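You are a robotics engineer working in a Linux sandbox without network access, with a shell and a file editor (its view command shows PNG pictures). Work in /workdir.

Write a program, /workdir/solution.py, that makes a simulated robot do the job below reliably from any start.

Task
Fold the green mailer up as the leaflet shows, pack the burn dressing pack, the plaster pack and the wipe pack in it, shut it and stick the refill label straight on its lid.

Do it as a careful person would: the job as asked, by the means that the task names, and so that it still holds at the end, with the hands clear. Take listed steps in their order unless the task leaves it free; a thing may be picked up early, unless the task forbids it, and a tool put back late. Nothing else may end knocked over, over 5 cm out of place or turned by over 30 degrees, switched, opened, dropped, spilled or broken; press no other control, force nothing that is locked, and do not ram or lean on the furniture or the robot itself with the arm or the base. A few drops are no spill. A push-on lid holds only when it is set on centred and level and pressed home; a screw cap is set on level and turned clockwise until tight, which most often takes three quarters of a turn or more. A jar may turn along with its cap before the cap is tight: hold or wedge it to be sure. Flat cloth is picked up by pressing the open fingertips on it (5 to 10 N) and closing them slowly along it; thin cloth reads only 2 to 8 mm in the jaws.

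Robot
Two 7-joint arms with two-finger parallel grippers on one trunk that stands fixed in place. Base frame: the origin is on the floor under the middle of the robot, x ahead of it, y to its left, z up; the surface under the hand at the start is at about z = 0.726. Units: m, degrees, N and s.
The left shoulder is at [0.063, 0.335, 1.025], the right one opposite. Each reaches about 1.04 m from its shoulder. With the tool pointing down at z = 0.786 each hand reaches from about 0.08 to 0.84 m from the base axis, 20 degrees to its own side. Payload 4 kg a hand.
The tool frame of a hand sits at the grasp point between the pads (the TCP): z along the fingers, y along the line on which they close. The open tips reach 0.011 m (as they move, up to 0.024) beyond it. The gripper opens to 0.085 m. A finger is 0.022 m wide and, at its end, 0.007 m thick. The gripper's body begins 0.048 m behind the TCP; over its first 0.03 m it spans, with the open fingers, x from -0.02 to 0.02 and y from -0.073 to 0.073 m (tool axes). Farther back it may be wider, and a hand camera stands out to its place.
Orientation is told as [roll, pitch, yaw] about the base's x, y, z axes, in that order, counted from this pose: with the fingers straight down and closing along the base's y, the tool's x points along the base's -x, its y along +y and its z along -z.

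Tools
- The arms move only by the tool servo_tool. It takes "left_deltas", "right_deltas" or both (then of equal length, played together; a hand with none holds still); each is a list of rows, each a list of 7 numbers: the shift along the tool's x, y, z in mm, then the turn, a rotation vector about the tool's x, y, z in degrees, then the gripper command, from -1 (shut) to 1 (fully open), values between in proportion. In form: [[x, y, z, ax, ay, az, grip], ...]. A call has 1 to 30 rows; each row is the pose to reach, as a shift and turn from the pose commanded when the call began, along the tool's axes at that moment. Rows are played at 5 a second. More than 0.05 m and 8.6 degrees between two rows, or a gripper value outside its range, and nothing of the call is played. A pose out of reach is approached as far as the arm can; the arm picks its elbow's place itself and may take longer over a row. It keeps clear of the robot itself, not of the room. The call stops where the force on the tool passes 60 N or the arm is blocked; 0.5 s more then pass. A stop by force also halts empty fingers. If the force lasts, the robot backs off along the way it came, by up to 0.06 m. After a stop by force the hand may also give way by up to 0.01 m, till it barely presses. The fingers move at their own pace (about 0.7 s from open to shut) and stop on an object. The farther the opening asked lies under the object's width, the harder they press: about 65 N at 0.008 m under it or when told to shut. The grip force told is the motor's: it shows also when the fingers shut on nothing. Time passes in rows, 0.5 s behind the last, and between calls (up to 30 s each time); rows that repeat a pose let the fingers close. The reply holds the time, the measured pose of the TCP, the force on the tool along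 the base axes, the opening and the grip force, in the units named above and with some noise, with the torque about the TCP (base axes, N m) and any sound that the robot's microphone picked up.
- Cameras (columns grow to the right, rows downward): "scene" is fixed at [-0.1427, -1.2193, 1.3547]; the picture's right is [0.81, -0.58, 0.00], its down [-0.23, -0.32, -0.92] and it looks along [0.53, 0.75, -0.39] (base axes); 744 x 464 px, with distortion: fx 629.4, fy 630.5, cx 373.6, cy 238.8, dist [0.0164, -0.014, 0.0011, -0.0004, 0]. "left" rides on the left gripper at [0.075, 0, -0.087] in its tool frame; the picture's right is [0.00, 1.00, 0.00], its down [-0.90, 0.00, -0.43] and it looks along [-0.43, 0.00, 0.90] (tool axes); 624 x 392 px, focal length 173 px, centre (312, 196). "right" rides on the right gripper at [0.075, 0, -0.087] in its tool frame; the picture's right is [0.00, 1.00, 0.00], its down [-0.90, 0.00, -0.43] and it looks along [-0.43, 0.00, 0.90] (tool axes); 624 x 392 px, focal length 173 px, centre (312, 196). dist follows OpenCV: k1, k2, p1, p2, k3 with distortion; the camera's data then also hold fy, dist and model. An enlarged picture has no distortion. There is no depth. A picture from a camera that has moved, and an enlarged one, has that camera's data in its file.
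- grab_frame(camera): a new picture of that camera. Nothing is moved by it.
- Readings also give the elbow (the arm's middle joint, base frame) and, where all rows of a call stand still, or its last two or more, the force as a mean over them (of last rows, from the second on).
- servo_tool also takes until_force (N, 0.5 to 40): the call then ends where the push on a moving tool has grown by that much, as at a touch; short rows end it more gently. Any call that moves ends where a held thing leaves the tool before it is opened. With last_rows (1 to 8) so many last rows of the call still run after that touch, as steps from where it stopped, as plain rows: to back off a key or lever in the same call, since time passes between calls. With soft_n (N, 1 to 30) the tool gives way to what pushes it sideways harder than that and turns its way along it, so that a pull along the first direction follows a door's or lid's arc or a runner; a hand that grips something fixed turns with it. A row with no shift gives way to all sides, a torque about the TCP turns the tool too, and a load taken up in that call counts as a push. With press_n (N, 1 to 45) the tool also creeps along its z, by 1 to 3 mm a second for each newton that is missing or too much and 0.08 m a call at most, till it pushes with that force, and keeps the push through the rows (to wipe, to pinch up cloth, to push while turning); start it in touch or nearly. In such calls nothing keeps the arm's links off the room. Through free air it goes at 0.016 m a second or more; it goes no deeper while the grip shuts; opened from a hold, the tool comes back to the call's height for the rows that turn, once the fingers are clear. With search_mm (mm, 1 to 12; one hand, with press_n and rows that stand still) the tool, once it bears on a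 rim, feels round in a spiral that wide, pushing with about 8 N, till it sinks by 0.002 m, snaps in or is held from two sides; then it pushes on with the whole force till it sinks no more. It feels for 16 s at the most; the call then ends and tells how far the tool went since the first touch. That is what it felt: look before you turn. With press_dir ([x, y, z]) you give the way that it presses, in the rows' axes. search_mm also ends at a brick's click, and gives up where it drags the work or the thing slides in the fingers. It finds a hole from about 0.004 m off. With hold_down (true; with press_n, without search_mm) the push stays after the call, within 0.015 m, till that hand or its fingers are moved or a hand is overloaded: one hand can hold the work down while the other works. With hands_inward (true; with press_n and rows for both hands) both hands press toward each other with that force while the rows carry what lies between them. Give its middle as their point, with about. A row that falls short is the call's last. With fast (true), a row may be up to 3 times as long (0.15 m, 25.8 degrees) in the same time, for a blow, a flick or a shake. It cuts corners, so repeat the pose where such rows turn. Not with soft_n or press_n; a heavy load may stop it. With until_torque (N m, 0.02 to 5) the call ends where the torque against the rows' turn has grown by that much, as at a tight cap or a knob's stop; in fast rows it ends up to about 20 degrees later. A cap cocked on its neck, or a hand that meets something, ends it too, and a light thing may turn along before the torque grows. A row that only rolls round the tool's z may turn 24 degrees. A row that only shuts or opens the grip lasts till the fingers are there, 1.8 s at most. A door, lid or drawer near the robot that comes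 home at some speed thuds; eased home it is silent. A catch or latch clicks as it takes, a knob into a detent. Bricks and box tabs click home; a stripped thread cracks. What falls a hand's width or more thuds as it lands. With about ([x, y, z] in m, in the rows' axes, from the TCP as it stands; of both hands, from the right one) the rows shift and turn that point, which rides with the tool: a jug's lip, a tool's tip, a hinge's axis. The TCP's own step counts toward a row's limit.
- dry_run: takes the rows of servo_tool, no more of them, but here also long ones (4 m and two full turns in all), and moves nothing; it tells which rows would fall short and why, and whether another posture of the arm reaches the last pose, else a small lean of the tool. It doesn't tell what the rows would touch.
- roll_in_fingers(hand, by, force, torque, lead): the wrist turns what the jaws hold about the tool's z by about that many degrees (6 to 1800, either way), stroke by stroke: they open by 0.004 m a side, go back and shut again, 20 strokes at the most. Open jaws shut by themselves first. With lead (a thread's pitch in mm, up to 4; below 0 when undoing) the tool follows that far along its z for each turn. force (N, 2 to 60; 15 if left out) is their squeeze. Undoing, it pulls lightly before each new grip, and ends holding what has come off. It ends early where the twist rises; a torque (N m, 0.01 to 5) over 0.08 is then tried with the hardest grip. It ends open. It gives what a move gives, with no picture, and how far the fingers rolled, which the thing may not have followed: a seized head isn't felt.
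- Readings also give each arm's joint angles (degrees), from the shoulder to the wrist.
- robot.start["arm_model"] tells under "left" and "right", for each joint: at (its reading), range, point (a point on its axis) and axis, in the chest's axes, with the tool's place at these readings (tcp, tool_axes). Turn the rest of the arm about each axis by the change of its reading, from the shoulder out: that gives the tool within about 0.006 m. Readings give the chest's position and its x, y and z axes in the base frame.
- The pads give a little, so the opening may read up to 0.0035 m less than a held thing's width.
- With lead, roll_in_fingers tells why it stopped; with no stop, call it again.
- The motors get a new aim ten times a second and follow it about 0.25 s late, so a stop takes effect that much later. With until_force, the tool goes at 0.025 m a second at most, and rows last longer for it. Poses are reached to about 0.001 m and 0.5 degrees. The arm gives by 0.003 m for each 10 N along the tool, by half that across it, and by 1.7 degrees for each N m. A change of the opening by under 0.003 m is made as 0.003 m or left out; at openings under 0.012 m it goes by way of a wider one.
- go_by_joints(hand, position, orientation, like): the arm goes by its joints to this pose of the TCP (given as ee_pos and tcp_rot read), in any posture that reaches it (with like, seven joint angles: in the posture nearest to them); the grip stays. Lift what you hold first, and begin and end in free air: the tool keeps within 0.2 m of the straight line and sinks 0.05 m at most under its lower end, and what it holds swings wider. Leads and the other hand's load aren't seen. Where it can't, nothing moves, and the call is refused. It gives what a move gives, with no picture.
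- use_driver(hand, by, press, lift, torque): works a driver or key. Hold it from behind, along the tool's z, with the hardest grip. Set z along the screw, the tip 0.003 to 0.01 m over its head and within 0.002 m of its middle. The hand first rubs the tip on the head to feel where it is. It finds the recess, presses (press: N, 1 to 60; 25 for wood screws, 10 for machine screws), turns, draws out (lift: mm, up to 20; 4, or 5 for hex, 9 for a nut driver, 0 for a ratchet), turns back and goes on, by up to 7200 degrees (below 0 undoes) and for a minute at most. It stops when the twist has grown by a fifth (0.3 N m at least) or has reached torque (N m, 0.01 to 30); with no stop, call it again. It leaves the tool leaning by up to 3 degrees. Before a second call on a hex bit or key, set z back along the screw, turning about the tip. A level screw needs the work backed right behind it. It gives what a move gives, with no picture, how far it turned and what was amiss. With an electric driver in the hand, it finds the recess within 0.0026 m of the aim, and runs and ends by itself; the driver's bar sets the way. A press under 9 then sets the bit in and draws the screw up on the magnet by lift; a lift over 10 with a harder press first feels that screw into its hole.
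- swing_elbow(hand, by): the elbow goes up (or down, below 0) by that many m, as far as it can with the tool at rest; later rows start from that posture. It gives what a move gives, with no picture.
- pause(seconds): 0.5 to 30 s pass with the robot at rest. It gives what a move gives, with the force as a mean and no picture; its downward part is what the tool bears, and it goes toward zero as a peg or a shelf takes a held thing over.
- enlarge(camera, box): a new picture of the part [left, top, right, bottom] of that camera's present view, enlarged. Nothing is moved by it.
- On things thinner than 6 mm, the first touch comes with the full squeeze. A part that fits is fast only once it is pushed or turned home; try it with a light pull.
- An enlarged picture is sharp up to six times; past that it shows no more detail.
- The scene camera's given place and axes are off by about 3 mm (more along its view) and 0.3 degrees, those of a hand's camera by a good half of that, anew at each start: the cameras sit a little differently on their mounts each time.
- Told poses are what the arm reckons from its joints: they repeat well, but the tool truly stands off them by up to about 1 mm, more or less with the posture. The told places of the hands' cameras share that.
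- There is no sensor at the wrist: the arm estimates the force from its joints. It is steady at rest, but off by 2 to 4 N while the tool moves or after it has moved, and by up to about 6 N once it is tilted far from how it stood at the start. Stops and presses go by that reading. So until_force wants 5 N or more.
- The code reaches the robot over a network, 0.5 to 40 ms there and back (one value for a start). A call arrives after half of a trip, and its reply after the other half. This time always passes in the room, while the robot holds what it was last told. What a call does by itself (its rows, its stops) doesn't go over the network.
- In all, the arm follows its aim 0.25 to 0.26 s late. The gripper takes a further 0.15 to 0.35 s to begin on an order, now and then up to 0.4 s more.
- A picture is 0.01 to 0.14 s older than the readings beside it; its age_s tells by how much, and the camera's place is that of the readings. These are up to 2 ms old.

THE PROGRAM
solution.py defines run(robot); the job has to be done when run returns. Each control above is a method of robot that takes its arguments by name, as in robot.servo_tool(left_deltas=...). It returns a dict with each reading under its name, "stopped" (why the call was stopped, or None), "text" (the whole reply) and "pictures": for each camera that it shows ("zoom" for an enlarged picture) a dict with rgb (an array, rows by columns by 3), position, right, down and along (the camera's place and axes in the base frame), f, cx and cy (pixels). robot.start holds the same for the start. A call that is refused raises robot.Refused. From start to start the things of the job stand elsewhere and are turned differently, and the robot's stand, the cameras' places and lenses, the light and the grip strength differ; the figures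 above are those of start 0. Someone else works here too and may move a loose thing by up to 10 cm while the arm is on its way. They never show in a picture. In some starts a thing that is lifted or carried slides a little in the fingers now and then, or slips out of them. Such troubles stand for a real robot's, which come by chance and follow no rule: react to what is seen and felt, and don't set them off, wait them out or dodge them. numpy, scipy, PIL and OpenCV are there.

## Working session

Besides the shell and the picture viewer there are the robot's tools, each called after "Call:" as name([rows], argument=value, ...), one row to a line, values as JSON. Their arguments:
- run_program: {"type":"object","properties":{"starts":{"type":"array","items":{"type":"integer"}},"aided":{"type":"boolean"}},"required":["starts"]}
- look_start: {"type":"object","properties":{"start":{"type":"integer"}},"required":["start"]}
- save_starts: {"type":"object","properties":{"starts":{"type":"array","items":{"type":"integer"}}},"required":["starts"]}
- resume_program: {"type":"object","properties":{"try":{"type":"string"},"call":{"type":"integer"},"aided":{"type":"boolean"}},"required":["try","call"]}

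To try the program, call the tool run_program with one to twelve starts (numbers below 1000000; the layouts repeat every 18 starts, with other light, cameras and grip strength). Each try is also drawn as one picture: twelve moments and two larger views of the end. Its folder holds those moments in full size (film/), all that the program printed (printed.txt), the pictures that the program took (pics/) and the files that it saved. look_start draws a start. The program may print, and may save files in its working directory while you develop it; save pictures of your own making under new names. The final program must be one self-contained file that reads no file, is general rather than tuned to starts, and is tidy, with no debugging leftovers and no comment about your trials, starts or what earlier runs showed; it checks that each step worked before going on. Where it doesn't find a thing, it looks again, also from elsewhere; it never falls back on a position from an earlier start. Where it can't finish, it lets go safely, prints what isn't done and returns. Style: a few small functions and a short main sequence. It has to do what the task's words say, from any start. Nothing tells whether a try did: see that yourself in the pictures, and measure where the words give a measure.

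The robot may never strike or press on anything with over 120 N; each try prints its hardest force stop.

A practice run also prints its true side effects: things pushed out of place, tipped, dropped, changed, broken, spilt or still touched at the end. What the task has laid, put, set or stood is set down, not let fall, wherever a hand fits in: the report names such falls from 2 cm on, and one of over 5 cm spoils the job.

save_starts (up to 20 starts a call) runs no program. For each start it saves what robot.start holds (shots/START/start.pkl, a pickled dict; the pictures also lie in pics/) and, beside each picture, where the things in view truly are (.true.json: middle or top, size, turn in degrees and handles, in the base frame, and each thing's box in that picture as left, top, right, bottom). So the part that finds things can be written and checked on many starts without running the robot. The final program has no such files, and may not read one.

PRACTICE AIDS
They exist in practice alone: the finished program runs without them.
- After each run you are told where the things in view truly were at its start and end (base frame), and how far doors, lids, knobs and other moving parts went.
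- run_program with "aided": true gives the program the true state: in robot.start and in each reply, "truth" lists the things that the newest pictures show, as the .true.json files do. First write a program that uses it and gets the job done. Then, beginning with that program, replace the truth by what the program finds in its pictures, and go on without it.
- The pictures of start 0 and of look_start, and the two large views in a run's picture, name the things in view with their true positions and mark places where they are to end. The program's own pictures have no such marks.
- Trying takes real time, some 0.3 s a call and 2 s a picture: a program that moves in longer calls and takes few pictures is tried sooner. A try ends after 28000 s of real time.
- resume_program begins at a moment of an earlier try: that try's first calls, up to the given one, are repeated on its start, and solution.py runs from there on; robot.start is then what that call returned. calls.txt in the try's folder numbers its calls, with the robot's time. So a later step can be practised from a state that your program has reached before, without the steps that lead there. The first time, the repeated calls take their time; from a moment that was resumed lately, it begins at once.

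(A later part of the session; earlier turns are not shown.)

Call:
run_program(starts=[176,177,178,179,180,181,182,183,184,185,186,187])

```text
start 176: the program ran to its end; ended at 1006 s after 453 calls; force stops 0; side effects: none; picture: runs/097_start176/film.png
truly, at the start (base frame, m): green mailer middle [0.652, 0.229, 0.726], turned 149.0 degrees; burn dressing pack middle [0.695, -0.226, 0.737], turned -80.0 degrees; green mailer inside top [0.65, 0.226, 0.728], turned 149.0 degrees; plaster pack middle [0.613, -0.241, 0.737], turned -82.0 degrees; wipe pack middle [0.779, -0.211, 0.737], turned -78.0 degrees; refill label middle [0.598, 0.521, 0.8], turned -70.0 degrees; green mailer right wall top middle [0.506, 0.317, 0.726], turned to 0.0 degrees (shut 90.0, open 0.0); green mailer right outer wall middle [0.538, 0.298, 0.726], turned to 0.0 degrees (shut 90.0, open 0.0); green mailer right inner wall middle [0.474, 0.337, 0.726], turned to 0.0 degrees (shut 90.0, open 0.0); green mailer right front ear middle [0.596, 0.374, 0.726], turned to -0.0 degrees (shut 90.0, open 0.0); green mailer right back ear middle [0.498, 0.211, 0.726], turned to 0.0 degrees (shut 90.0, open 0.0); label feeder middle [0.632, 0.534, 0.762], turned -70.0 degrees; green mailer front wall middle [0.702, 0.311, 0.726], turned to 0.0 degrees (shut 90.0, open 0.0); green mailer back wall middle [0.602, 0.147, 0.726], turned to -0.0 degrees (shut 90.0, open 0.0); green mailer right lid wing middle [0.457, 0.124, 0.726], turned to 0.0 degrees (shut 90.0, open 0.0); green mailer lid middle [0.554, 0.066, 0.726], turned to 0.0 degrees (shut 90.0, open 0.0)
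truly, at the end (base frame, m): refill label middle [0.632, 0.015, 0.795], turned -93.0 degrees; green mailer lid middle [0.633, 0.035, 0.793], turned to 91.5 degrees (shut 90.0, open 0.0); green mailer right wall top middle [0.63, -0.061, 0.795], turned to 90.4 degrees (shut 90.0, open 0.0); green mailer left wall top middle [0.634, 0.13, 0.795], turned to 89.7 degrees (shut 90.0, open 0.0); green mailer front wall middle [0.57, 0.036, 0.761], turned to 89.4 degrees (shut 90.0, open 0.0); green mailer tuck flap middle [0.573, 0.036, 0.76], turned to 88.1 degrees (shut 90.0, open 0.0); green mailer right lid wing middle [0.631, -0.053, 0.767], turned to 89.1 degrees (shut 90.0, open 0.0); green mailer back wall middle [0.693, 0.033, 0.761], turned to 90.7 degrees (shut 90.0, open 0.0); green mailer right inner wall middle [0.63, -0.057, 0.761], turned to 89.0 degrees (shut 90.0, open 0.0); green mailer left lid wing middle [0.635, 0.122, 0.767], turned to 89.1 degrees (shut 90.0, open 0.0); green mailer right outer wall middle [0.63, -0.064, 0.761], turned to 89.6 degrees (shut 90.0, open 0.0); green mailer left inner wall middle [0.634, 0.126, 0.761], turned to 89.7 degrees (shut 90.0, open 0.0); green mailer left outer wall middle [0.634, 0.133, 0.761], turned to 89.6 degrees (shut 90.0, open 0.0); refill tray middle [0.695, -0.226, 0.732], turned -80.0 degrees; green plug middle [0.767, 0.327, 1.421], turned 5.0 degrees; label feeder middle [0.632, 0.534, 0.762], turned -70.0 degrees
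truly, parts that move: green mailer right wall top turns from 90 (shut) to 0 (open) degrees: 0 at the start, 0 to 90.5 on the way, 90.4 at the end; green mailer right outer wall turns from 90 (shut) to 0 (open) degrees: 0 at the start, -0.7 to 90.5 on the way, 89.6 at the end; green mailer right inner wall turns from 90 (shut) to 0 (open) degrees: 0 at the start, -0.3 to 102.4 on the way, 89 at the end; green mailer right front ear turns from 90 (shut) to 0 (open) degrees: -0 at the start, -10.3 to 172 on the way, 89.8 at the end; green mailer right back ear turns from 90 (shut) to 0 (open) degrees: 0 at the start, -33.2 to 117.8 on the way, 89.6 at the end; green mailer front wall turns from 90 (shut) to 0 (open) degrees: 0 at the start, 0 to 139.9 on the way, 89.4 at the end; green mailer back wall turns from 90 (shut) to 0 (open) degrees: -0 at the start, -0.9 to 147.9 on the way, 90.7 at the end; green mailer right lid wing turns from 90 (shut) to 0 (open) degrees: 0 at the start, -0.1 to 89.9 on the way, 89.1 at the end

start 177: the program ran to its end; ended at 943 s after 429 calls; force stops 0; side effects: none; picture: runs/097_start177/film.png
truly, at the start (base frame, m): green mailer middle [0.586, 0.061, 0.736], turned -126.0 degrees; burn dressing pack middle [0.71, -0.402, 0.746], turned -177.0 degrees; green mailer inside top [0.589, 0.059, 0.737], turned -126.0 degrees; plaster pack middle [0.705, -0.319, 0.746], turned -179.0 degrees; wipe pack middle [0.715, -0.487, 0.746], turned -174.0 degrees; refill label middle [0.631, 0.395, 0.809], turned -122.0 degrees; green mailer front wall middle [0.508, 0.117, 0.736], turned to 0.0 degrees (shut 90.0, open 0.0); green mailer right front ear middle [0.438, 0.017, 0.736], turned to -0.0 degrees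 (shut 90.0, open 0.0); green mailer right inner wall middle [0.464, -0.107, 0.736], turned to 0.0 degrees (shut 90.0, open 0.0); green mailer right wall top middle [0.486, -0.077, 0.736], turned to 0.0 degrees (shut 90.0, open 0.0); green mailer right outer wall middle [0.508, -0.047, 0.736], turned to 0.0 degrees (shut 90.0, open 0.0); green mailer left front ear middle [0.581, 0.216, 0.736], turned to -0.0 degrees (shut 90.0, open 0.0); green mailer right back ear middle [0.591, -0.093, 0.736], turned to 0.0 degrees (shut 90.0, open 0.0); green mailer right lid wing middle [0.675, -0.142, 0.736], turned to 0.0 degrees (shut 90.0, open 0.0); refill tray middle [0.71, -0.402, 0.741], turned -177.0 degrees; green mailer left outer wall middle [0.664, 0.169, 0.736], turned to 0.0 degrees (shut 90.0, open 0.0)
truly, at the end (base frame, m): refill label middle [0.628, -0.065, 0.804], turned -91.0 degrees; green mailer lid middle [0.628, -0.044, 0.802], turned to 91.5 degrees (shut 90.0, open 0.0); green mailer right wall top middle [0.627, -0.14, 0.805], turned to 89.1 degrees (shut 90.0, open 0.0); green mailer left wall top middle [0.628, 0.051, 0.805], turned to 90.7 degrees (shut 90.0, open 0.0); green mailer front wall middle [0.566, -0.044, 0.77], turned to 89.4 degrees (shut 90.0, open 0.0); green mailer tuck flap middle [0.569, -0.044, 0.769], turned to 88.1 degrees (shut 90.0, open 0.0); green mailer right lid wing middle [0.629, -0.132, 0.777], turned to 89.1 degrees (shut 90.0, open 0.0); green mailer back wall middle [0.689, -0.045, 0.77], turned to 90.7 degrees (shut 90.0, open 0.0); green mailer right inner wall middle [0.627, -0.136, 0.771], turned to 90.3 degrees (shut 90.0, open 0.0); green mailer left lid wing middle [0.629, 0.043, 0.777], turned to 89.1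 degrees (shut 90.0, open 0.0); green mailer right outer wall middle [0.627, -0.143, 0.77], turned to 89.6 degrees (shut 90.0, open 0.0); green mailer left inner wall middle [0.628, 0.047, 0.771], turned to 88.7 degrees (shut 90.0, open 0.0); green mailer left outer wall middle [0.628, 0.054, 0.77], turned to 89.6 degrees (shut 90.0, open 0.0); label feeder middle [0.662, 0.376, 0.772], turned -122.0 degrees; refill tray middle [0.71, -0.402, 0.741], turned -177.0 degrees; mailer leaflet middle [1.015, 0.07, 0.867], turned -91.0 degrees
truly, parts that move: green mailer front wall turns from 90 (shut) to 0 (open) degrees: 0 at the start, 0 to 140.8 on the way, 89.4 at the end; green mailer right front ear turns from 90 (shut) to 0 (open) degrees: -0 at the start, -12.1 to 171.5 on the way, 89.8 at the end; green mailer right inner wall turns from 90 (shut) to 0 (open) degrees: 0 at the start, 0 to 108.6 on the way, 90.3 at the end; green mailer right wall top turns from 90 (shut) to 0 (open) degrees: 0 at the start, 0 to 89.5 on the way, 89.1 at the end; green mailer right outer wall turns from 90 (shut) to 0 (open) degrees: 0 at the start, -0.6 to 90.5 on the way, 89.6 at the end; green mailer left front ear turns from 90 (shut) to 0 (open) degrees: -0 at the start, -12.1 to 172 on the way, 89.8 at the end; green mailer right back ear turns from 90 (shut) to 0 (open) degrees: 0 at the start, -35.1 to 121.3 on the way, 89.6 at the end; green mailer right lid wing turns from 90 (shut) to 0 (open) degrees: 0 at the start, 0 to 90.4 on the way, 89.1 at the end

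start 178: the program ran to its end; ended at 976 s after 443 calls; force stops 0; side effects: none; picture: runs/097_start178/film.png
truly, at the start (base frame, m): green mailer middle [0.563, -0.019, 0.728], turned -107.0 degrees; burn dressing pack middle [0.689, -0.461, 0.739], turned 179.0 degrees; green mailer inside top [0.567, -0.02, 0.73], turned -107.0 degrees; plaster pack middle [0.69, -0.378, 0.739], turned 177.0 degrees; wipe pack middle [0.687, -0.546, 0.739], turned -179.0 degrees; refill label middle [0.631, 0.305, 0.802], turned -94.0 degrees; green mailer front wall middle [0.471, 0.008, 0.728], turned to 0.0 degrees (shut 90.0, open 0.0); green mailer left front ear middle [0.507, 0.125, 0.728], turned to -0.0 degrees (shut 90.0, open 0.0); green mailer left outer wall middle [0.601, 0.108, 0.728], turned to 0.0 degrees (shut 90.0, open 0.0); green mailer right front ear middle [0.437, -0.109, 0.728], turned to -0.0 degrees (shut 90.0, open 0.0); green mailer left wall top middle [0.612, 0.145, 0.728], turned to 0.0 degrees (shut 90.0, open 0.0); green mailer left inner wall middle [0.622, 0.18, 0.728], turned to 0.0 degrees (shut 90.0, open 0.0); green mailer right outer wall middle [0.525, -0.147, 0.728], turned to 0.0 degrees (shut 90.0, open 0.0); green mailer back wall middle [0.655, -0.047, 0.728], turned to -0.0 degrees (shut 90.0, open 0.0); green mailer left back ear middle [0.689, 0.071, 0.728], turned to 0.0 degrees (shut 90.0, open 0.0); green mailer right wall top middle [0.514, -0.183, 0.728], turned to 0.0 degrees (shut 90.0, open 0.0)
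truly, at the end (base frame, m): refill label middle [0.627, -0.059, 0.797], turned -95.0 degrees; green mailer lid middle [0.629, -0.04, 0.795], turned to 91.5 degrees (shut 90.0, open 0.0); green mailer right wall top middle [0.623, -0.135, 0.797], turned to 89.7 degrees (shut 90.0, open 0.0); green mailer left wall top middle [0.634, 0.055, 0.797], turned to 89.6 degrees (shut 90.0, open 0.0); green mailer front wall middle [0.567, -0.036, 0.763], turned to 89.4 degrees (shut 90.0, open 0.0); green mailer tuck flap middle [0.57, -0.036, 0.762], turned to 88.1 degrees (shut 90.0, open 0.0); green mailer right lid wing middle [0.624, -0.127, 0.769], turned to 89.1 degrees (shut 90.0, open 0.0); green mailer right inner wall middle [0.623, -0.131, 0.763], turned to 89.8 degrees (shut 90.0, open 0.0); green mailer back wall middle [0.689, -0.043, 0.763], turned to 90.7 degrees (shut 90.0, open 0.0); green mailer right outer wall middle [0.622, -0.138, 0.763], turned to 89.6 degrees (shut 90.0, open 0.0); green mailer left lid wing middle [0.635, 0.048, 0.769], turned to 89.1 degrees (shut 90.0, open 0.0); green mailer left inner wall middle [0.634, 0.052, 0.763], turned to 89.8 degrees (shut 90.0, open 0.0); green mailer left outer wall middle [0.634, 0.059, 0.763], turned to 89.6 degrees (shut 90.0, open 0.0); label feeder middle [0.668, 0.303, 0.764], turned -94.0 degrees; mailer leaflet middle [0.987, -0.145, 0.86], turned -95.0 degrees
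truly, parts that move: green mailer front wall turns from 90 (shut) to 0 (open) degrees: 0 at the start, 0 to 139.4 on the way, 89.4 at the end; green mailer left front ear turns from 90 (shut) to 0 (open) degrees: -0 at the start, -9.3 to 172 on the way, 89.9 at the end; green mailer left outer wall turns from 90 (shut) to 0 (open) degrees: 0 at the start, 0 to 90.4 on the way, 89.6 at the end; green mailer right front ear turns from 90 (shut) to 0 (open) degrees: -0 at the start, -9.3 to 172 on the way, 89.8 at the end; green mailer left wall top turns from 90 (shut) to 0 (open) degrees: 0 at the start, 0 to 91.3 on the way, 89.6 at the end; green mailer left inner wall turns from 90 (shut) to 0 (open) degrees: 0 at the start, -0.2 to 102.5 on the way, 89.8 at the end; green mailer right outer wall turns from 90 (shut) to 0 (open) degrees: 0 at the start, -0.9 to 90.4 on the way, 89.6 at the end; green mailer back wall turns from 90 (shut) to 0 (open) degrees: -0 at the start, -0.3 to 147.3 on the way, 90.7 at the end

start 179: the program ran to its end; ended at 1033 s after 479 calls; force stops 0; side effects: none; picture: runs/097_start179/film.png
truly, at the start (base frame, m): green mailer middle [0.57, -0.016, 0.731], turned -117.0 degrees; burn dressing pack middle [0.699, -0.492, 0.742], turned 180.0 degrees; green mailer inside top [0.573, -0.017, 0.733], turned -117.0 degrees; plaster pack middle [0.7, -0.409, 0.742], turned 178.0 degrees; wipe pack middle [0.698, -0.577, 0.742], turned -178.0 degrees; refill label middle [0.599, 0.295, 0.805], turned -87.0 degrees; green mailer front wall middle [0.484, 0.027, 0.731], turned to 0.0 degrees (shut 90.0, open 0.0); green mailer right front ear middle [0.43, -0.083, 0.731], turned to -0.0 degrees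 (shut 90.0, open 0.0); green mailer left front ear middle [0.54, 0.136, 0.731], turned to -0.0 degrees (shut 90.0, open 0.0); green mailer right outer wall middle [0.51, -0.134, 0.731], turned to 0.0 degrees (shut 90.0, open 0.0); green mailer right wall top middle [0.493, -0.168, 0.731], turned to 0.0 degrees (shut 90.0, open 0.0); green mailer right inner wall middle [0.476, -0.202, 0.731], turned to 0.0 degrees (shut 90.0, open 0.0); green mailer left outer wall middle [0.63, 0.103, 0.731], turned to 0.0 degrees (shut 90.0, open 0.0); refill tray middle [0.699, -0.492, 0.737], turned 180.0 degrees; green mailer right back ear middle [0.599, -0.168, 0.731], turned to 0.0 degrees (shut 90.0, open 0.0); green mailer back wall middle [0.656, -0.059, 0.731], turned to -0.0 degrees (shut 90.0, open 0.0)
truly, at the end (base frame, m): refill label middle [0.632, -0.06, 0.8], turned -91.0 degrees; green mailer lid middle [0.631, -0.041, 0.798], turned to 91.5 degrees (shut 90.0, open 0.0); green mailer right wall top middle [0.629, -0.136, 0.8], turned to 89.7 degrees (shut 90.0, open 0.0); green mailer left wall top middle [0.633, 0.054, 0.8], turned to 90.0 degrees (shut 90.0, open 0.0); green mailer front wall middle [0.569, -0.04, 0.766], turned to 89.4 degrees (shut 90.0, open 0.0); green mailer tuck flap middle [0.572, -0.04, 0.765], turned to 88.1 degrees (shut 90.0, open 0.0); green mailer right lid wing middle [0.63, -0.128, 0.772], turned to 89.1 degrees (shut 90.0, open 0.0); green mailer back wall middle [0.692, -0.042, 0.766], turned to 90.7 degrees (shut 90.0, open 0.0); green mailer right inner wall middle [0.629, -0.132, 0.766], turned to 89.7 degrees (shut 90.0, open 0.0); green mailer left lid wing middle [0.634, 0.047, 0.772], turned to 89.1 degrees (shut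 90.0, open 0.0); green mailer right outer wall middle [0.629, -0.139, 0.766], turned to 89.6 degrees (shut 90.0, open 0.0); green mailer left inner wall middle [0.632, 0.051, 0.766], turned to 89.4 degrees (shut 90.0, open 0.0); green mailer left outer wall middle [0.633, 0.058, 0.766], turned to 89.6 degrees (shut 90.0, open 0.0); label feeder middle [0.636, 0.297, 0.767], turned -87.0 degrees; mailer leaflet middle [1.009, -0.063, 0.863], turned -89.0 degrees
truly, parts that move: green mailer front wall turns from 90 (shut) to 0 (open) degrees: 0 at the start, 0 to 139.8 on the way, 89.4 at the end; green mailer right front ear turns from 90 (shut) to 0 (open) degrees: -0 at the start, -10 to 172 on the way, 89.9 at the end; green mailer left front ear turns from 90 (shut) to 0 (open) degrees: -0 at the start, -10 to 171.7 on the way, 90 at the end; green mailer right outer wall turns from 90 (shut) to 0 (open) degrees: 0 at the start, -0.6 to 90.5 on the way, 89.6 at the end; green mailer right wall top turns from 90 (shut) to 0 (open) degrees: 0 at the start, 0 to 89.8 on the way, 89.7 at the end; green mailer right inner wall turns from 90 (shut) to 0 (open) degrees: 0 at the start, 0 to 105.9 on the way, 89.7 at the end; green mailer left outer wall turns from 90 (shut) to 0 (open) degrees: 0 at the start, -0.4 to 90.4 on the way, 89.6 at the end; green mailer right back ear turns from 90 (shut) to 0 (open) degrees: 0 at the start, -32.9 to 119 on the way, 89.6 at the end
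Trying to pack the plaster pack: the hold slipped.

start 180: the program ran to its end; ended at 961 s after 437 calls; force stops 0; side effects: none; picture: runs/097_start180/film.png
truly, at the start (base frame, m): green mailer middle [0.608, -0.09, 0.727], turned -118.0 degrees; burn dressing pack middle [0.599, -0.557, 0.737], turned 122.0 degrees; green mailer inside top [0.611, -0.092, 0.728], turned -118.0 degrees; plaster pack middle [0.67, -0.513, 0.737], turned 120.0 degrees; wipe pack middle [0.527, -0.602, 0.737], turned 124.0 degrees; refill label middle [0.563, 0.205, 0.8], turned -102.0 degrees; green mailer front wall middle [0.523, -0.045, 0.727], turned to 0.0 degrees (shut 90.0, open 0.0); green mailer left front ear middle [0.581, 0.063, 0.727], turned to -0.0 degrees (shut 90.0, open 0.0); green mailer right inner wall middle [0.511, -0.274, 0.727], turned to 0.0 degrees (shut 90.0, open 0.0); green mailer left outer wall middle [0.67, 0.028, 0.727], turned to 0.0 degrees (shut 90.0, open 0.0); label feeder middle [0.599, 0.197, 0.763], turned -102.0 degrees; green mailer right wall top middle [0.528, -0.241, 0.727], turned to 0.0 degrees (shut 90.0, open 0.0); refill tray middle [0.599, -0.557, 0.732], turned 122.0 degrees; green mailer left wall top middle [0.687, 0.061, 0.727], turned to 0.0 degrees (shut 90.0, open 0.0); green mailer right front ear middle [0.467, -0.154, 0.727], turned to -0.0 degrees (shut 90.0, open 0.0); green mailer right outer wall middle [0.546, -0.208, 0.727], turned to 0.0 degrees (shut 90.0, open 0.0)
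truly, at the end (base frame, m): refill label middle [0.629, -0.061, 0.795], turned -92.0 degrees; green mailer lid middle [0.629, -0.038, 0.794], turned to 91.5 degrees (shut 90.0, open 0.0); green mailer right wall top middle [0.625, -0.133, 0.796], turned to 92.5 degrees (shut 90.0, open 0.0); green mailer left wall top middle [0.632, 0.057, 0.796], turned to 89.3 degrees (shut 90.0, open 0.0); green mailer front wall middle [0.567, -0.036, 0.761], turned to 89.4 degrees (shut 90.0, open 0.0); green mailer tuck flap middle [0.57, -0.036, 0.76], turned to 88.1 degrees (shut 90.0, open 0.0); green mailer right lid wing middle [0.627, -0.126, 0.768], turned to 89.1 degrees (shut 90.0, open 0.0); green mailer right inner wall middle [0.625, -0.129, 0.762], turned to 86.9 degrees (shut 90.0, open 0.0); green mailer back wall middle [0.69, -0.04, 0.762], turned to 90.7 degrees (shut 90.0, open 0.0); green mailer right outer wall middle [0.625, -0.137, 0.762], turned to 89.6 degrees (shut 90.0, open 0.0); green mailer left lid wing middle [0.633, 0.049, 0.768], turned to 89.1 degrees (shut 90.0, open 0.0); green mailer left inner wall middle [0.632, 0.053, 0.762], turned to 90.1 degrees (shut 90.0, open 0.0); green mailer left outer wall middle [0.632, 0.06, 0.762], turned to 89.6 degrees (shut 90.0, open 0.0); label feeder middle [0.599, 0.197, 0.763], turned -102.0 degrees; mailer leaflet middle [1.013, -0.158, 0.858], turned -98.0 degrees
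truly, parts that move: green mailer front wall turns from 90 (shut) to 0 (open) degrees: 0 at the start, 0 to 138.7 on the way, 89.4 at the end; green mailer left front ear turns from 90 (shut) to 0 (open) degrees: -0 at the start, -7.8 to 172 on the way, 89.7 at the end; green mailer right inner wall turns from 90 (shut) to 0 (open) degrees: 0 at the start, 0 to 102.1 on the way, 86.9 at the end; green mailer left outer wall turns from 90 (shut) to 0 (open) degrees: 0 at the start, 0 to 90.4 on the way, 89.6 at the end; green mailer right wall top turns from 90 (shut) to 0 (open) degrees: 0 at the start, 0 to 92.6 on the way, 92.5 at the end; green mailer left wall top turns from 90 (shut) to 0 (open) degrees: 0 at the start, 0 to 89.8 on the way, 89.3 at the end; green mailer right front ear turns from 90 (shut) to 0 (open) degrees: -0 at the start, -7.8 to 172 on the way, 89.8 at the end; green mailer right outer wall turns from 90 (shut) to 0 (open) degrees: 0 at the start, -0.3 to 90.4 on the way, 89.6 at the end

start 181: the program ran to its end; ended at 1015 s after 464 calls; force stops 0; side effects: none; picture: runs/097_start181/film.png
truly, at the start (base frame, m): green mailer middle [0.69, -0.058, 0.73], turned 60.0 degrees; burn dressing pack middle [0.617, -0.412, 0.74], turned 53.0 degrees; green mailer inside top [0.687, -0.056, 0.731], turned 60.0 degrees; plaster pack middle [0.683, -0.462, 0.74], turned 51.0 degrees; wipe pack middle [0.549, -0.361, 0.74], turned 55.0 degrees; refill label middle [0.673, 0.366, 0.803], turned -69.0 degrees; green mailer tuck flap middle [0.447, 0.084, 0.73], turned to -0.0 degrees (shut 90.0, open 0.0); refill tray middle [0.617, -0.412, 0.735], turned 53.0 degrees; green mailer left lid wing middle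 [0.469, -0.059, 0.73], turned to 0.0 degrees (shut 90.0, open 0.0); green mailer lid middle [0.526, 0.038, 0.73], turned to 0.0 degrees (shut 90.0, open 0.0); green mailer left inner wall middle [0.585, -0.238, 0.73], turned to 0.0 degrees (shut 90.0, open 0.0); green mailer left wall top middle [0.604, -0.206, 0.73], turned to 0.0 degrees (shut 90.0, open 0.0); green mailer right lid wing middle [0.582, 0.136, 0.73], turned to 0.0 degrees (shut 90.0, open 0.0); green mailer left outer wall middle [0.623, -0.173, 0.73], turned to 0.0 degrees (shut 90.0, open 0.0); green mailer left back ear middle [0.547, -0.116, 0.73], turned to 0.0 degrees (shut 90.0, open 0.0); green mailer back wall middle [0.607, -0.01, 0.73], turned to -0.0 degrees (shut 90.0, open 0.0)
truly, at the end (base frame, m): refill label middle [0.624, -0.061, 0.798], turned -95.0 degrees; green mailer lid middle [0.626, -0.04, 0.797], turned to 91.5 degrees (shut 90.0, open 0.0); green mailer right wall top middle [0.621, -0.135, 0.799], turned to 89.8 degrees (shut 90.0, open 0.0); green mailer left wall top middle [0.629, 0.055, 0.799], turned to 89.3 degrees (shut 90.0, open 0.0); green mailer front wall middle [0.564, -0.037, 0.764], turned to 89.4 degrees (shut 90.0, open 0.0); green mailer tuck flap middle [0.567, -0.038, 0.763], turned to 88.1 degrees (shut 90.0, open 0.0); green mailer right lid wing middle [0.623, -0.127, 0.771], turned to 89.1 degrees (shut 90.0, open 0.0); green mailer right inner wall middle [0.622, -0.131, 0.765], turned to 89.6 degrees (shut 90.0, open 0.0); green mailer back wall middle [0.686, -0.043, 0.765], turned to 90.7 degrees (shut 90.0, open 0.0); green mailer right outer wall middle [0.621, -0.139, 0.765], turned to 89.6 degrees (shut 90.0, open 0.0); green mailer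 left lid wing middle [0.63, 0.047, 0.771], turned to 89.1 degrees (shut 90.0, open 0.0); green mailer left inner wall middle [0.629, 0.051, 0.765], turned to 90.1 degrees (shut 90.0, open 0.0); green mailer left outer wall middle [0.63, 0.058, 0.765], turned to 89.6 degrees (shut 90.0, open 0.0); label feeder middle [0.708, 0.379, 0.766], turned -69.0 degrees; refill tray middle [0.617, -0.412, 0.735], turned 53.0 degrees; mailer leaflet middle [1.025, -0.04, 0.861], turned -95.0 degrees
truly, parts that move: green mailer tuck flap turns from 90 (shut) to 0 (open) degrees: -0 at the start, -0 to 117 on the way, 88.1 at the end; green mailer left lid wing turns from 90 (shut) to 0 (open) degrees: 0 at the start, -0.1 to 90.8 on the way, 89.1 at the end; green mailer lid turns from 90 (shut) to 0 (open) degrees: 0 at the start, -1.3 to 91.5 on the way, 91.5 at the end; green mailer left inner wall turns from 90 (shut) to 0 (open) degrees: 0 at the start, -0.1 to 99.1 on the way, 90.1 at the end; green mailer left wall top turns from 90 (shut) to 0 (open) degrees: 0 at the start, 0 to 94.9 on the way, 89.3 at the end; green mailer right lid wing turns from 90 (shut) to 0 (open) degrees: 0 at the start, 0 to 89.4 on the way, 89.1 at the end; green mailer left outer wall turns from 90 (shut) to 0 (open) degrees: 0 at the start, 0 to 90.4 on the way, 89.6 at the end; green mailer left back ear turns from 90 (shut) to 0 (open) degrees: 0 at the start, -8.2 to 122.5 on the way, 89.9 at the end

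start 182: the program ran to its end; ended at 1006 s after 459 calls; force stops 0; side effects: none; picture: runs/097_start182/film.png
truly, at the start (base frame, m): green mailer middle [0.595, -0.08, 0.726], turned -104.0 degrees; burn dressing pack middle [0.626, -0.524, 0.737], turned -140.0 degrees; green mailer inside top [0.599, -0.081, 0.728], turned -104.0 degrees; plaster pack middle [0.573, -0.46, 0.737], turned -142.0 degrees; wipe pack middle [0.681, -0.589, 0.737], turned -138.0 degrees; refill label middle [0.69, 0.258, 0.8], turned -111.0 degrees; green mailer left front ear middle [0.533, 0.062, 0.726], turned to -0.0 degrees (shut 90.0, open 0.0); green mailer front wall middle [0.502, -0.056, 0.726], turned to 0.0 degrees (shut 90.0, open 0.0); green mailer left outer wall middle [0.627, 0.049, 0.726], turned to 0.0 degrees (shut 90.0, open 0.0); green mailer left wall top middle [0.637, 0.086, 0.726], turned to 0.0 degrees (shut 90.0, open 0.0); green mailer right front ear middle [0.473, -0.175, 0.726], turned to -0.0 degrees (shut 90.0, open 0.0); green mailer left inner wall middle [0.646, 0.122, 0.726], turned to 0.0 degrees (shut 90.0, open 0.0); green mailer right inner wall middle [0.544, -0.281, 0.726], turned to 0.0 degrees (shut 90.0, open 0.0); green mailer right outer wall middle [0.562, -0.209, 0.726], turned to 0.0 degrees (shut 90.0, open 0.0); green mailer right wall top middle [0.553, -0.245, 0.726], turned to 0.0 degrees (shut 90.0, open 0.0); green mailer left back ear middle [0.717, 0.016, 0.726], turned to 0.0 degrees (shut 90.0, open 0.0)
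truly, at the end (base frame, m): refill label middle [0.632, -0.064, 0.795], turned -90.0 degrees; green mailer lid middle [0.632, -0.044, 0.793], turned to 91.5 degrees (shut 90.0, open 0.0); green mailer right wall top middle [0.631, -0.139, 0.795], turned to 91.0 degrees (shut 90.0, open 0.0); green mailer left wall top middle [0.631, 0.052, 0.795], turned to 90.7 degrees (shut 90.0, open 0.0); green mailer front wall middle [0.569, -0.044, 0.761], turned to 89.4 degrees (shut 90.0, open 0.0); green mailer tuck flap middle [0.572, -0.044, 0.76], turned to 88.1 degrees (shut 90.0, open 0.0); green mailer right lid wing middle [0.633, -0.131, 0.767], turned to 89.1 degrees (shut 90.0, open 0.0); green mailer back wall middle [0.692, -0.043, 0.761], turned to 90.7 degrees (shut 90.0, open 0.0); green mailer right inner wall middle [0.631, -0.135, 0.761], turned to 88.4 degrees (shut 90.0, open 0.0); green mailer left lid wing middle [0.632, 0.044, 0.767], turned to 89.1 degrees (shut 90.0, open 0.0); green mailer right outer wall middle [0.631, -0.142, 0.761], turned to 89.6 degrees (shut 90.0, open 0.0); green mailer left inner wall middle [0.631, 0.048, 0.761], turned to 88.7 degrees (shut 90.0, open 0.0); green mailer left outer wall middle [0.631, 0.055, 0.761], turned to 89.6 degrees (shut 90.0, open 0.0); label feeder middle [0.724, 0.245, 0.762], turned -111.0 degrees; mailer leaflet middle [1.028, -0.131, 0.858], turned -98.0 degrees
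truly, parts that move: green mailer left front ear turns from 90 (shut) to 0 (open) degrees: -0 at the start, -9.3 to 172 on the way, 89.9 at the end; green mailer front wall turns from 90 (shut) to 0 (open) degrees: 0 at the start, 0 to 139.4 on the way, 89.4 at the end; green mailer left outer wall turns from 90 (shut) to 0 (open) degrees: 0 at the start, -0.6 to 90.4 on the way, 89.6 at the end; green mailer left wall top turns from 90 (shut) to 0 (open) degrees: 0 at the start, 0 to 95.1 on the way, 90.7 at the end; green mailer right front ear turns from 90 (shut) to 0 (open) degrees: -0 at the start, -9.3 to 170.3 on the way, 89.8 at the end; green mailer left inner wall turns from 90 (shut) to 0 (open) degrees: 0 at the start, 0 to 101.5 on the way, 88.7 at the end; green mailer right inner wall turns from 90 (shut) to 0 (open) degrees: 0 at the start, -0.1 to 99.5 on the way, 88.4 at the end; green mailer right outer wall turns from 90 (shut) to 0 (open) degrees: 0 at the start, -0.6 to 90.5 on the way, 89.6 at the end
Trying to pack the plaster pack: a move stopped: stopped in row 1 (right hand): the force on the tool changed by as much as was asked; the commanded pose now lies on the row's line, as far along as the tool got.

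start 183: the program ran to its end; ended at 1031 s after 492 calls; force stops 0; side effects: none; picture: runs/097_start183/film.png
truly, at the start (base frame, m): green mailer middle [0.562, -0.014, 0.733], turned -120.0 degrees; burn dressing pack middle [0.502, -0.464, 0.743], turned -5.0 degrees; green mailer inside top [0.565, -0.016, 0.734], turned -120.0 degrees; plaster pack middle [0.494, -0.547, 0.743], turned -7.0 degrees; wipe pack middle [0.509, -0.379, 0.743], turned -3.0 degrees; refill label middle [0.587, 0.291, 0.806], turned -61.0 degrees; green mailer front wall middle [0.479, 0.033, 0.733], turned to 0.0 degrees (shut 90.0, open 0.0); green mailer right front ear middle [0.419, -0.073, 0.733], turned to -0.0 degrees (shut 90.0, open 0.0); green mailer right inner wall middle [0.458, -0.195, 0.733], turned to 0.0 degrees (shut 90.0, open 0.0); green mailer right outer wall middle [0.495, -0.13, 0.733], turned to 0.0 degrees (shut 90.0, open 0.0); green mailer left front ear middle [0.541, 0.139, 0.733], turned to -0.0 degrees (shut 90.0, open 0.0); green mailer right wall top middle [0.477, -0.162, 0.733], turned to 0.0 degrees (shut 90.0, open 0.0); refill tray middle [0.502, -0.464, 0.738], turned -5.0 degrees; green mailer right back ear middle [0.583, -0.168, 0.733], turned to 0.0 degrees (shut 90.0, open 0.0); green mailer left outer wall middle [0.628, 0.101, 0.733], turned to 0.0 degrees (shut 90.0, open 0.0); green mailer back wall middle [0.645, -0.062, 0.733], turned to -0.0 degrees (shut 90.0, open 0.0)
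truly, at the end (base frame, m): refill label middle [0.628, -0.063, 0.801], turned -90.0 degrees; green mailer lid middle [0.629, -0.044, 0.8], turned to 91.5 degrees (shut 90.0, open 0.0); green mailer right wall top middle [0.628, -0.14, 0.802], turned to 89.8 degrees (shut 90.0, open 0.0); green mailer left wall top middle [0.628, 0.051, 0.802], turned to 90.2 degrees (shut 90.0, open 0.0); green mailer front wall middle [0.566, -0.044, 0.767], turned to 89.4 degrees (shut 90.0, open 0.0); green mailer tuck flap middle [0.569, -0.044, 0.766], turned to 88.1 degrees (shut 90.0, open 0.0); green mailer right lid wing middle [0.629, -0.132, 0.774], turned to 89.1 degrees (shut 90.0, open 0.0); green mailer back wall middle [0.689, -0.044, 0.768], turned to 90.7 degrees (shut 90.0, open 0.0); green mailer right inner wall middle [0.628, -0.136, 0.768], turned to 89.6 degrees (shut 90.0, open 0.0); green mailer left lid wing middle [0.629, 0.043, 0.774], turned to 89.1 degrees (shut 90.0, open 0.0); green mailer right outer wall middle [0.628, -0.143, 0.768], turned to 89.6 degrees (shut 90.0, open 0.0); green mailer left inner wall middle [0.628, 0.047, 0.768], turned to 89.2 degrees (shut 90.0, open 0.0); green mailer left outer wall middle [0.628, 0.054, 0.768], turned to 89.6 degrees (shut 90.0, open 0.0); label feeder middle [0.62, 0.309, 0.769], turned -61.0 degrees; mailer leaflet middle [1.006, -0.136, 0.864], turned -97.0 degrees
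truly, parts that move: green mailer front wall turns from 90 (shut) to 0 (open) degrees: 0 at the start, 0 to 142.8 on the way, 89.4 at the end; green mailer right front ear turns from 90 (shut) to 0 (open) degrees: -0 at the start, -17.8 to 172 on the way, 89.8 at the end; green mailer right inner wall turns from 90 (shut) to 0 (open) degrees: 0 at the start, -0.2 to 109.5 on the way, 89.6 at the end; green mailer right outer wall turns from 90 (shut) to 0 (open) degrees: 0 at the start, 0 to 90.4 on the way, 89.6 at the end; green mailer left front ear turns from 90 (shut) to 0 (open) degrees: -0 at the start, -17.8 to 172 on the way, 89.9 at the end; green mailer right wall top turns from 90 (shut) to 0 (open) degrees: 0 at the start, -0.1 to 93.2 on the way, 89.8 at the end; green mailer right back ear turns from 90 (shut) to 0 (open) degrees: 0 at the start, -34.1 to 119.5 on the way, 89.6 at the end; green mailer left outer wall turns from 90 (shut) to 0 (open) degrees: 0 at the start, 0 to 90.4 on the way, 89.6 at the end
Trying to pack the wipe pack: the jaws missed the pack.

start 184: the program ran to its end; ended at 964 s after 433 calls; force stops 0; side effects: none; picture: runs/097_start184/film.png
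truly, at the start (base frame, m): green mailer middle [0.589, -0.164, 0.727], turned -32.0 degrees; burn dressing pack middle [0.578, -0.557, 0.738], turned -73.0 degrees; green mailer inside top [0.591, -0.161, 0.729], turned -32.0 degrees; plaster pack middle [0.498, -0.581, 0.738], turned -75.0 degrees; wipe pack middle [0.659, -0.531, 0.738], turned -71.0 degrees; refill label middle [0.577, 0.225, 0.801], turned -115.0 degrees; refill tray middle [0.578, -0.557, 0.733], turned -73.0 degrees; green mailer left inner wall middle [0.412, -0.054, 0.727], turned to -0.0 degrees (shut 90.0, open 0.0); green mailer left wall top middle [0.444, -0.074, 0.727], turned to -0.0 degrees (shut 90.0, open 0.0); green mailer left outer wall middle [0.476, -0.094, 0.727], turned to -0.0 degrees (shut 90.0, open 0.0); green mailer left front ear middle [0.435, -0.18, 0.727], turned to -0.0 degrees (shut 90.0, open 0.0); green mailer left back ear middle [0.535, -0.019, 0.727], turned to 0.0 degrees (shut 90.0, open 0.0); green mailer left lid wing middle [0.594, 0.057, 0.727], turned to 0.0 degrees (shut 90.0, open 0.0); green mailer front wall middle [0.538, -0.246, 0.727], turned to 0.0 degrees (shut 90.0, open 0.0); green mailer back wall middle [0.64, -0.083, 0.727], turned to -0.0 degrees (shut 90.0, open 0.0); green mailer right front ear middle [0.643, -0.31, 0.727], turned to -0.0 degrees (shut 90.0, open 0.0)
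truly, at the end (base frame, m): refill label middle [0.637, -0.059, 0.796], turned -90.0 degrees; green mailer lid middle [0.633, -0.042, 0.794], turned to 91.5 degrees (shut 90.0, open 0.0); green mailer right wall top middle [0.632, -0.137, 0.796], turned to 93.2 degrees (shut 90.0, open 0.0); green mailer left wall top middle [0.633, 0.054, 0.796], turned to 88.5 degrees (shut 90.0, open 0.0); green mailer front wall middle [0.57, -0.041, 0.762], turned to 89.4 degrees (shut 90.0, open 0.0); green mailer tuck flap middle [0.574, -0.041, 0.761], turned to 88.1 degrees (shut 90.0, open 0.0); green mailer right lid wing middle [0.633, -0.129, 0.768], turned to 89.1 degrees (shut 90.0, open 0.0); green mailer back wall middle [0.693, -0.042, 0.762], turned to 90.7 degrees (shut 90.0, open 0.0); green mailer right inner wall middle [0.632, -0.133, 0.762], turned to 86.2 degrees (shut 90.0, open 0.0); green mailer left lid wing middle [0.634, 0.046, 0.768], turned to 89.1 degrees (shut 90.0, open 0.0); green mailer right outer wall middle [0.632, -0.14, 0.762], turned to 89.6 degrees (shut 90.0, open 0.0); green mailer left inner wall middle [0.633, 0.05, 0.763], turned to 91.0 degrees (shut 90.0, open 0.0); green mailer left outer wall middle [0.633, 0.057, 0.762], turned to 89.6 degrees (shut 90.0, open 0.0); label feeder middle [0.61, 0.21, 0.763], turned -115.0 degrees; mailer leaflet middle [1.007, -0.176, 0.858], turned -94.0 degrees
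truly, parts that move: green mailer left inner wall turns from 90 (shut) to 0 (open) degrees: -0 at the start, -0 to 108.6 on the way, 91 at the end; green mailer left wall top turns from 90 (shut) to 0 (open) degrees: -0 at the start, -0 to 93.8 on the way, 88.5 at the end; green mailer left outer wall turns from 90 (shut) to 0 (open) degrees: -0 at the start, -0.7 to 90.4 on the way, 89.6 at the end; green mailer left front ear turns from 90 (shut) to 0 (open) degrees: -0 at the start, -7.2 to 172 on the way, 90 at the end; green mailer left back ear turns from 90 (shut) to 0 (open) degrees: 0 at the start, -13.2 to 122.5 on the way, 89.9 at the end; green mailer left lid wing turns from 90 (shut) to 0 (open) degrees: 0 at the start, -0.1 to 89.6 on the way, 89.1 at the end; green mailer front wall turns from 90 (shut) to 0 (open) degrees: 0 at the start, 0 to 138.4 on the way, 89.4 at the end; green mailer back wall turns from 90 (shut) to 0 (open) degrees: -0 at the start, -0 to 148.5 on the way, 90.7 at the end

start 185: the program ran to its end; ended at 988 s after 438 calls; force stops 0; side effects: none; picture: runs/097_start185/film.png
truly, at the start (base frame, m): green mailer middle [0.598, 0.013, 0.727], turned -53.0 degrees; burn dressing pack middle [0.643, -0.429, 0.737], turned 110.0 degrees; green mailer inside top [0.601, 0.015, 0.728], turned -53.0 degrees; plaster pack middle [0.721, -0.401, 0.737], turned 108.0 degrees; wipe pack middle [0.563, -0.458, 0.737], turned 112.0 degrees; refill label middle [0.471, 0.314, 0.8], turned -77.0 degrees; green mailer left front ear middle [0.449, 0.054, 0.727], turned to -0.0 degrees (shut 90.0, open 0.0); green mailer left outer wall middle [0.518, 0.119, 0.727], turned to 0.0 degrees (shut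 90.0, open 0.0); green mailer left wall top middle [0.496, 0.15, 0.727], turned to 0.0 degrees (shut 90.0, open 0.0); green mailer left inner wall middle [0.473, 0.179, 0.727], turned to 0.0 degrees (shut 90.0, open 0.0); green mailer front wall middle [0.521, -0.045, 0.727], turned to 0.0 degrees (shut 90.0, open 0.0); green mailer left back ear middle [0.6, 0.168, 0.727], turned to 0.0 degrees (shut 90.0, open 0.0); green mailer back wall middle [0.675, 0.07, 0.727], turned to -0.0 degrees (shut 90.0, open 0.0); label feeder middle [0.507, 0.322, 0.763], turned -77.0 degrees; green mailer right front ear middle [0.595, -0.142, 0.727], turned to -0.0 degrees (shut 90.0, open 0.0); refill tray middle [0.643, -0.429, 0.732], turned 110.0 degrees
truly, at the end (base frame, m): refill label middle [0.634, -0.063, 0.795], turned -89.0 degrees; green mailer lid middle [0.632, -0.043, 0.793], turned to 91.5 degrees (shut 90.0, open 0.0); green mailer right wall top middle [0.632, -0.138, 0.796], turned to 90.2 degrees (shut 90.0, open 0.0); green mailer left wall top middle [0.63, 0.052, 0.796], turned to 89.1 degrees (shut 90.0, open 0.0); green mailer front wall middle [0.569, -0.044, 0.761], turned to 89.4 degrees (shut 90.0, open 0.0); green mailer tuck flap middle [0.572, -0.043, 0.76], turned to 88.1 degrees (shut 90.0, open 0.0); green mailer right lid wing middle [0.633, -0.13, 0.768], turned to 89.1 degrees (shut 90.0, open 0.0); green mailer back wall middle [0.692, -0.042, 0.761], turned to 90.7 degrees (shut 90.0, open 0.0); green mailer right inner wall middle [0.632, -0.134, 0.762], turned to 89.2 degrees (shut 90.0, open 0.0); green mailer left lid wing middle [0.632, 0.044, 0.768], turned to 89.1 degrees (shut 90.0, open 0.0); green mailer right outer wall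 middle [0.632, -0.141, 0.761], turned to 89.6 degrees (shut 90.0, open 0.0); green mailer left inner wall middle [0.63, 0.048, 0.762], turned to 90.3 degrees (shut 90.0, open 0.0); green mailer left outer wall middle [0.63, 0.056, 0.761], turned to 89.6 degrees (shut 90.0, open 0.0); label feeder middle [0.507, 0.322, 0.763], turned -77.0 degrees; mailer leaflet middle [1.007, 0.035, 0.858], turned -85.0 degrees; refill tray middle [0.643, -0.429, 0.732], turned 110.0 degrees
truly, parts that move: green mailer left front ear turns from 90 (shut) to 0 (open) degrees: -0 at the start, -8.9 to 172 on the way, 90 at the end; green mailer left outer wall turns from 90 (shut) to 0 (open) degrees: 0 at the start, -0.5 to 90.5 on the way, 89.6 at the end; green mailer left wall top turns from 90 (shut) to 0 (open) degrees: 0 at the start, -0.1 to 89.4 on the way, 89.1 at the end; green mailer left inner wall turns from 90 (shut) to 0 (open) degrees: 0 at the start, -0.6 to 110.1 on the way, 90.3 at the end; green mailer front wall turns from 90 (shut) to 0 (open) degrees: 0 at the start, 0 to 139.3 on the way, 89.4 at the end; green mailer left back ear turns from 90 (shut) to 0 (open) degrees: 0 at the start, -15.6 to 124.4 on the way, 89.7 at the end; green mailer back wall turns from 90 (shut) to 0 (open) degrees: -0 at the start, -0 to 149.1 on the way, 90.7 at the end; green mailer right front ear turns from 90 (shut) to 0 (open) degrees: -0 at the start, -8.9 to 171.6 on the way, 89.8 at the end

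start 186: the program ran to its end; ended at 965 s after 435 calls; force stops 0; side effects: none; picture: runs/097_start186/film.png
truly, at the start (base frame, m): green mailer middle [0.567, 0.004, 0.727], turned -95.0 degrees; burn dressing pack middle [0.612, -0.397, 0.738], turned -113.0 degrees; green mailer inside top [0.571, 0.003, 0.729], turned -95.0 degrees; plaster pack middle [0.536, -0.365, 0.738], turned -115.0 degrees; wipe pack middle [0.691, -0.429, 0.738], turned -111.0 degrees; refill label middle [0.54, 0.365, 0.801], turned -94.0 degrees; green mailer left outer wall middle [0.578, 0.136, 0.727], turned to 0.0 degrees (shut 90.0, open 0.0); green mailer left front ear middle [0.483, 0.134, 0.727], turned to -0.0 degrees (shut 90.0, open 0.0); green mailer front wall middle [0.471, 0.012, 0.727], turned to 0.0 degrees (shut 90.0, open 0.0); green mailer left wall top middle [0.582, 0.174, 0.727], turned to 0.0 degrees (shut 90.0, open 0.0); green mailer right inner wall middle [0.548, -0.204, 0.727], turned to 0.0 degrees (shut 90.0, open 0.0); green mailer left back ear middle [0.672, 0.117, 0.727], turned to 0.0 degrees (shut 90.0, open 0.0); green mailer left inner wall middle [0.585, 0.211, 0.727], turned to 0.0 degrees (shut 90.0, open 0.0); green mailer back wall middle [0.662, -0.005, 0.727], turned to -0.0 degrees (shut 90.0, open 0.0); green mailer right wall top middle [0.551, -0.167, 0.727], turned to 0.0 degrees (shut 90.0, open 0.0); green mailer right front ear middle [0.461, -0.11, 0.727], turned to -0.0 degrees (shut 90.0, open 0.0)
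truly, at the end (base frame, m): refill label middle [0.631, -0.063, 0.796], turned -90.0 degrees; green mailer lid middle [0.63, -0.044, 0.794], turned to 91.5 degrees (shut 90.0, open 0.0); green mailer right wall top middle [0.629, -0.139, 0.796], turned to 90.8 degrees (shut 90.0, open 0.0); green mailer left wall top middle [0.629, 0.051, 0.796], turned to 90.4 degrees (shut 90.0, open 0.0); green mailer front wall middle [0.568, -0.044, 0.762], turned to 89.4 degrees (shut 90.0, open 0.0); green mailer tuck flap middle [0.571, -0.044, 0.761], turned to 88.1 degrees (shut 90.0, open 0.0); green mailer right lid wing middle [0.631, -0.131, 0.768], turned to 89.1 degrees (shut 90.0, open 0.0); green mailer back wall middle [0.69, -0.044, 0.762], turned to 90.7 degrees (shut 90.0, open 0.0); green mailer right inner wall middle [0.629, -0.135, 0.762], turned to 88.6 degrees (shut 90.0, open 0.0); green mailer left lid wing middle [0.631, 0.044, 0.768], turned to 89.1 degrees (shut 90.0, open 0.0); green mailer right outer wall middle [0.629, -0.142, 0.762], turned to 89.6 degrees (shut 90.0, open 0.0); green mailer left inner wall middle [0.629, 0.048, 0.762], turned to 89.0 degrees (shut 90.0, open 0.0); green mailer left outer wall middle [0.629, 0.055, 0.762], turned to 89.6 degrees (shut 90.0, open 0.0); label feeder middle [0.577, 0.362, 0.763], turned -94.0 degrees; refill tray middle [0.613, -0.397, 0.733], turned -113.0 degrees; mailer leaflet middle [1.018, -0.042, 0.859], turned -91.0 degrees
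truly, parts that move: green mailer left outer wall turns from 90 (shut) to 0 (open) degrees: 0 at the start, -0.4 to 90.4 on the way, 89.6 at the end; green mailer left front ear turns from 90 (shut) to 0 (open) degrees: -0 at the start, -13.1 to 172 on the way, 89.8 at the end; green mailer front wall turns from 90 (shut) to 0 (open) degrees: 0 at the start, 0 to 141.3 on the way, 89.4 at the end; green mailer left wall top turns from 90 (shut) to 0 (open) degrees: 0 at the start, 0 to 95.5 on the way, 90.4 at the end; green mailer right inner wall turns from 90 (shut) to 0 (open) degrees: 0 at the start, 0 to 104.9 on the way, 88.6 at the end; green mailer left back ear turns from 90 (shut) to 0 (open) degrees: 0 at the start, -16.4 to 119.5 on the way, 89.6 at the end; green mailer left inner wall turns from 90 (shut) to 0 (open) degrees: 0 at the start, 0 to 100 on the way, 89 at the end; green mailer back wall turns from 90 (shut) to 0 (open) degrees: -0 at the start, -0.1 to 149.2 on the way, 90.7 at the end

start 187: the program ran to its end; ended at 935 s after 431 calls; force stops 0; side effects: none; picture: runs/097_start187/film.png
truly, at the start (base frame, m): green mailer middle [0.558, 0.082, 0.723], turned -71.0 degrees; burn dressing pack middle [0.772, -0.388, 0.734], turned 172.0 degrees; green mailer inside top [0.562, 0.083, 0.725], turned -71.0 degrees; plaster pack middle [0.783, -0.306, 0.734], turned 170.0 degrees; wipe pack middle [0.761, -0.473, 0.734], turned 174.0 degrees; refill label middle [0.602, 0.397, 0.797], turned -109.0 degrees; green mailer left outer wall middle [0.516, 0.208, 0.723], turned to 0.0 degrees (shut 90.0, open 0.0); green mailer front wall middle [0.468, 0.051, 0.723], turned to 0.0 degrees (shut 90.0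, open 0.0); green mailer left front ear middle [0.429, 0.168, 0.723], turned to -0.0 degrees (shut 90.0, open 0.0); green mailer left wall top middle [0.504, 0.244, 0.723], turned to 0.0 degrees (shut 90.0, open 0.0); green mailer back wall middle [0.649, 0.113, 0.723], turned to -0.0 degrees (shut 90.0, open 0.0); green mailer left back ear middle [0.609, 0.228, 0.723], turned to 0.0 degrees (shut 90.0, open 0.0); green mailer left inner wall middle [0.492, 0.279, 0.723], turned to 0.0 degrees (shut 90.0, open 0.0); green mailer right outer wall middle [0.601, -0.044, 0.723], turned to 0.0 degrees (shut 90.0, open 0.0); green mailer right front ear middle [0.508, -0.064, 0.723], turned to -0.0 degrees (shut 90.0, open 0.0); green mailer right back ear middle [0.687, -0.004, 0.723], turned to 0.0 degrees (shut 90.0, open 0.0)
truly, at the end (base frame, m): refill label middle [0.631, -0.061, 0.792], turned -91.0 degrees; green mailer lid middle [0.632, -0.04, 0.79], turned to 91.5 degrees (shut 90.0, open 0.0); green mailer right wall top middle [0.63, -0.135, 0.792], turned to 90.2 degrees (shut 90.0, open 0.0); green mailer left wall top middle [0.633, 0.055, 0.792], turned to 90.8 degrees (shut 90.0, open 0.0); green mailer front wall middle [0.569, -0.039, 0.757], turned to 89.4 degrees (shut 90.0, open 0.0); green mailer tuck flap middle [0.573, -0.039, 0.756], turned to 88.1 degrees (shut 90.0, open 0.0); green mailer right lid wing middle [0.631, -0.127, 0.764], turned to 89.1 degrees (shut 90.0, open 0.0); green mailer right inner wall middle [0.63, -0.131, 0.758], turned to 89.2 degrees (shut 90.0, open 0.0); green mailer back wall middle [0.692, -0.041, 0.758], turned to 90.7 degrees (shut 90.0, open 0.0); green mailer left lid wing middle [0.634, 0.048, 0.764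], turned to 89.1 degrees (shut 90.0, open 0.0); green mailer right outer wall middle [0.629, -0.138, 0.758], turned to 89.6 degrees (shut 90.0, open 0.0); green mailer left inner wall middle [0.633, 0.052, 0.758], turned to 88.6 degrees (shut 90.0, open 0.0); green mailer left outer wall middle [0.633, 0.059, 0.758], turned to 89.6 degrees (shut 90.0, open 0.0); label feeder middle [0.637, 0.384, 0.759], turned -109.0 degrees; green lead middle [0.806, 0.041, 1.414]; refill tray middle [0.772, -0.389, 0.729], turned 172.0 degrees
truly, parts that move: green mailer left outer wall turns from 90 (shut) to 0 (open) degrees: 0 at the start, -0.5 to 90.4 on the way, 89.6 at the end; green mailer front wall turns from 90 (shut) to 0 (open) degrees: 0 at the start, 0 to 139.9 on the way, 89.4 at the end; green mailer left front ear turns from 90 (shut) to 0 (open) degrees: -0 at the start, -10.2 to 171.4 on the way, 89.9 at the end; green mailer left wall top turns from 90 (shut) to 0 (open) degrees: 0 at the start, 0 to 98 on the way, 90.8 at the end; green mailer back wall turns from 90 (shut) to 0 (open) degrees: -0 at the start, -0.1 to 148.5 on the way, 90.7 at the end; green mailer left back ear turns from 90 (shut) to 0 (open) degrees: 0 at the start, -13.8 to 120.5 on the way, 89.6 at the end; green mailer left inner wall turns from 90 (shut) to 0 (open) degrees: 0 at the start, 0 to 98.3 on the way, 88.6 at the end; green mailer right outer wall turns from 90 (shut) to 0 (open) degrees: 0 at the start, -1.1 to 90.5 on the way, 89.6 at the end
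```

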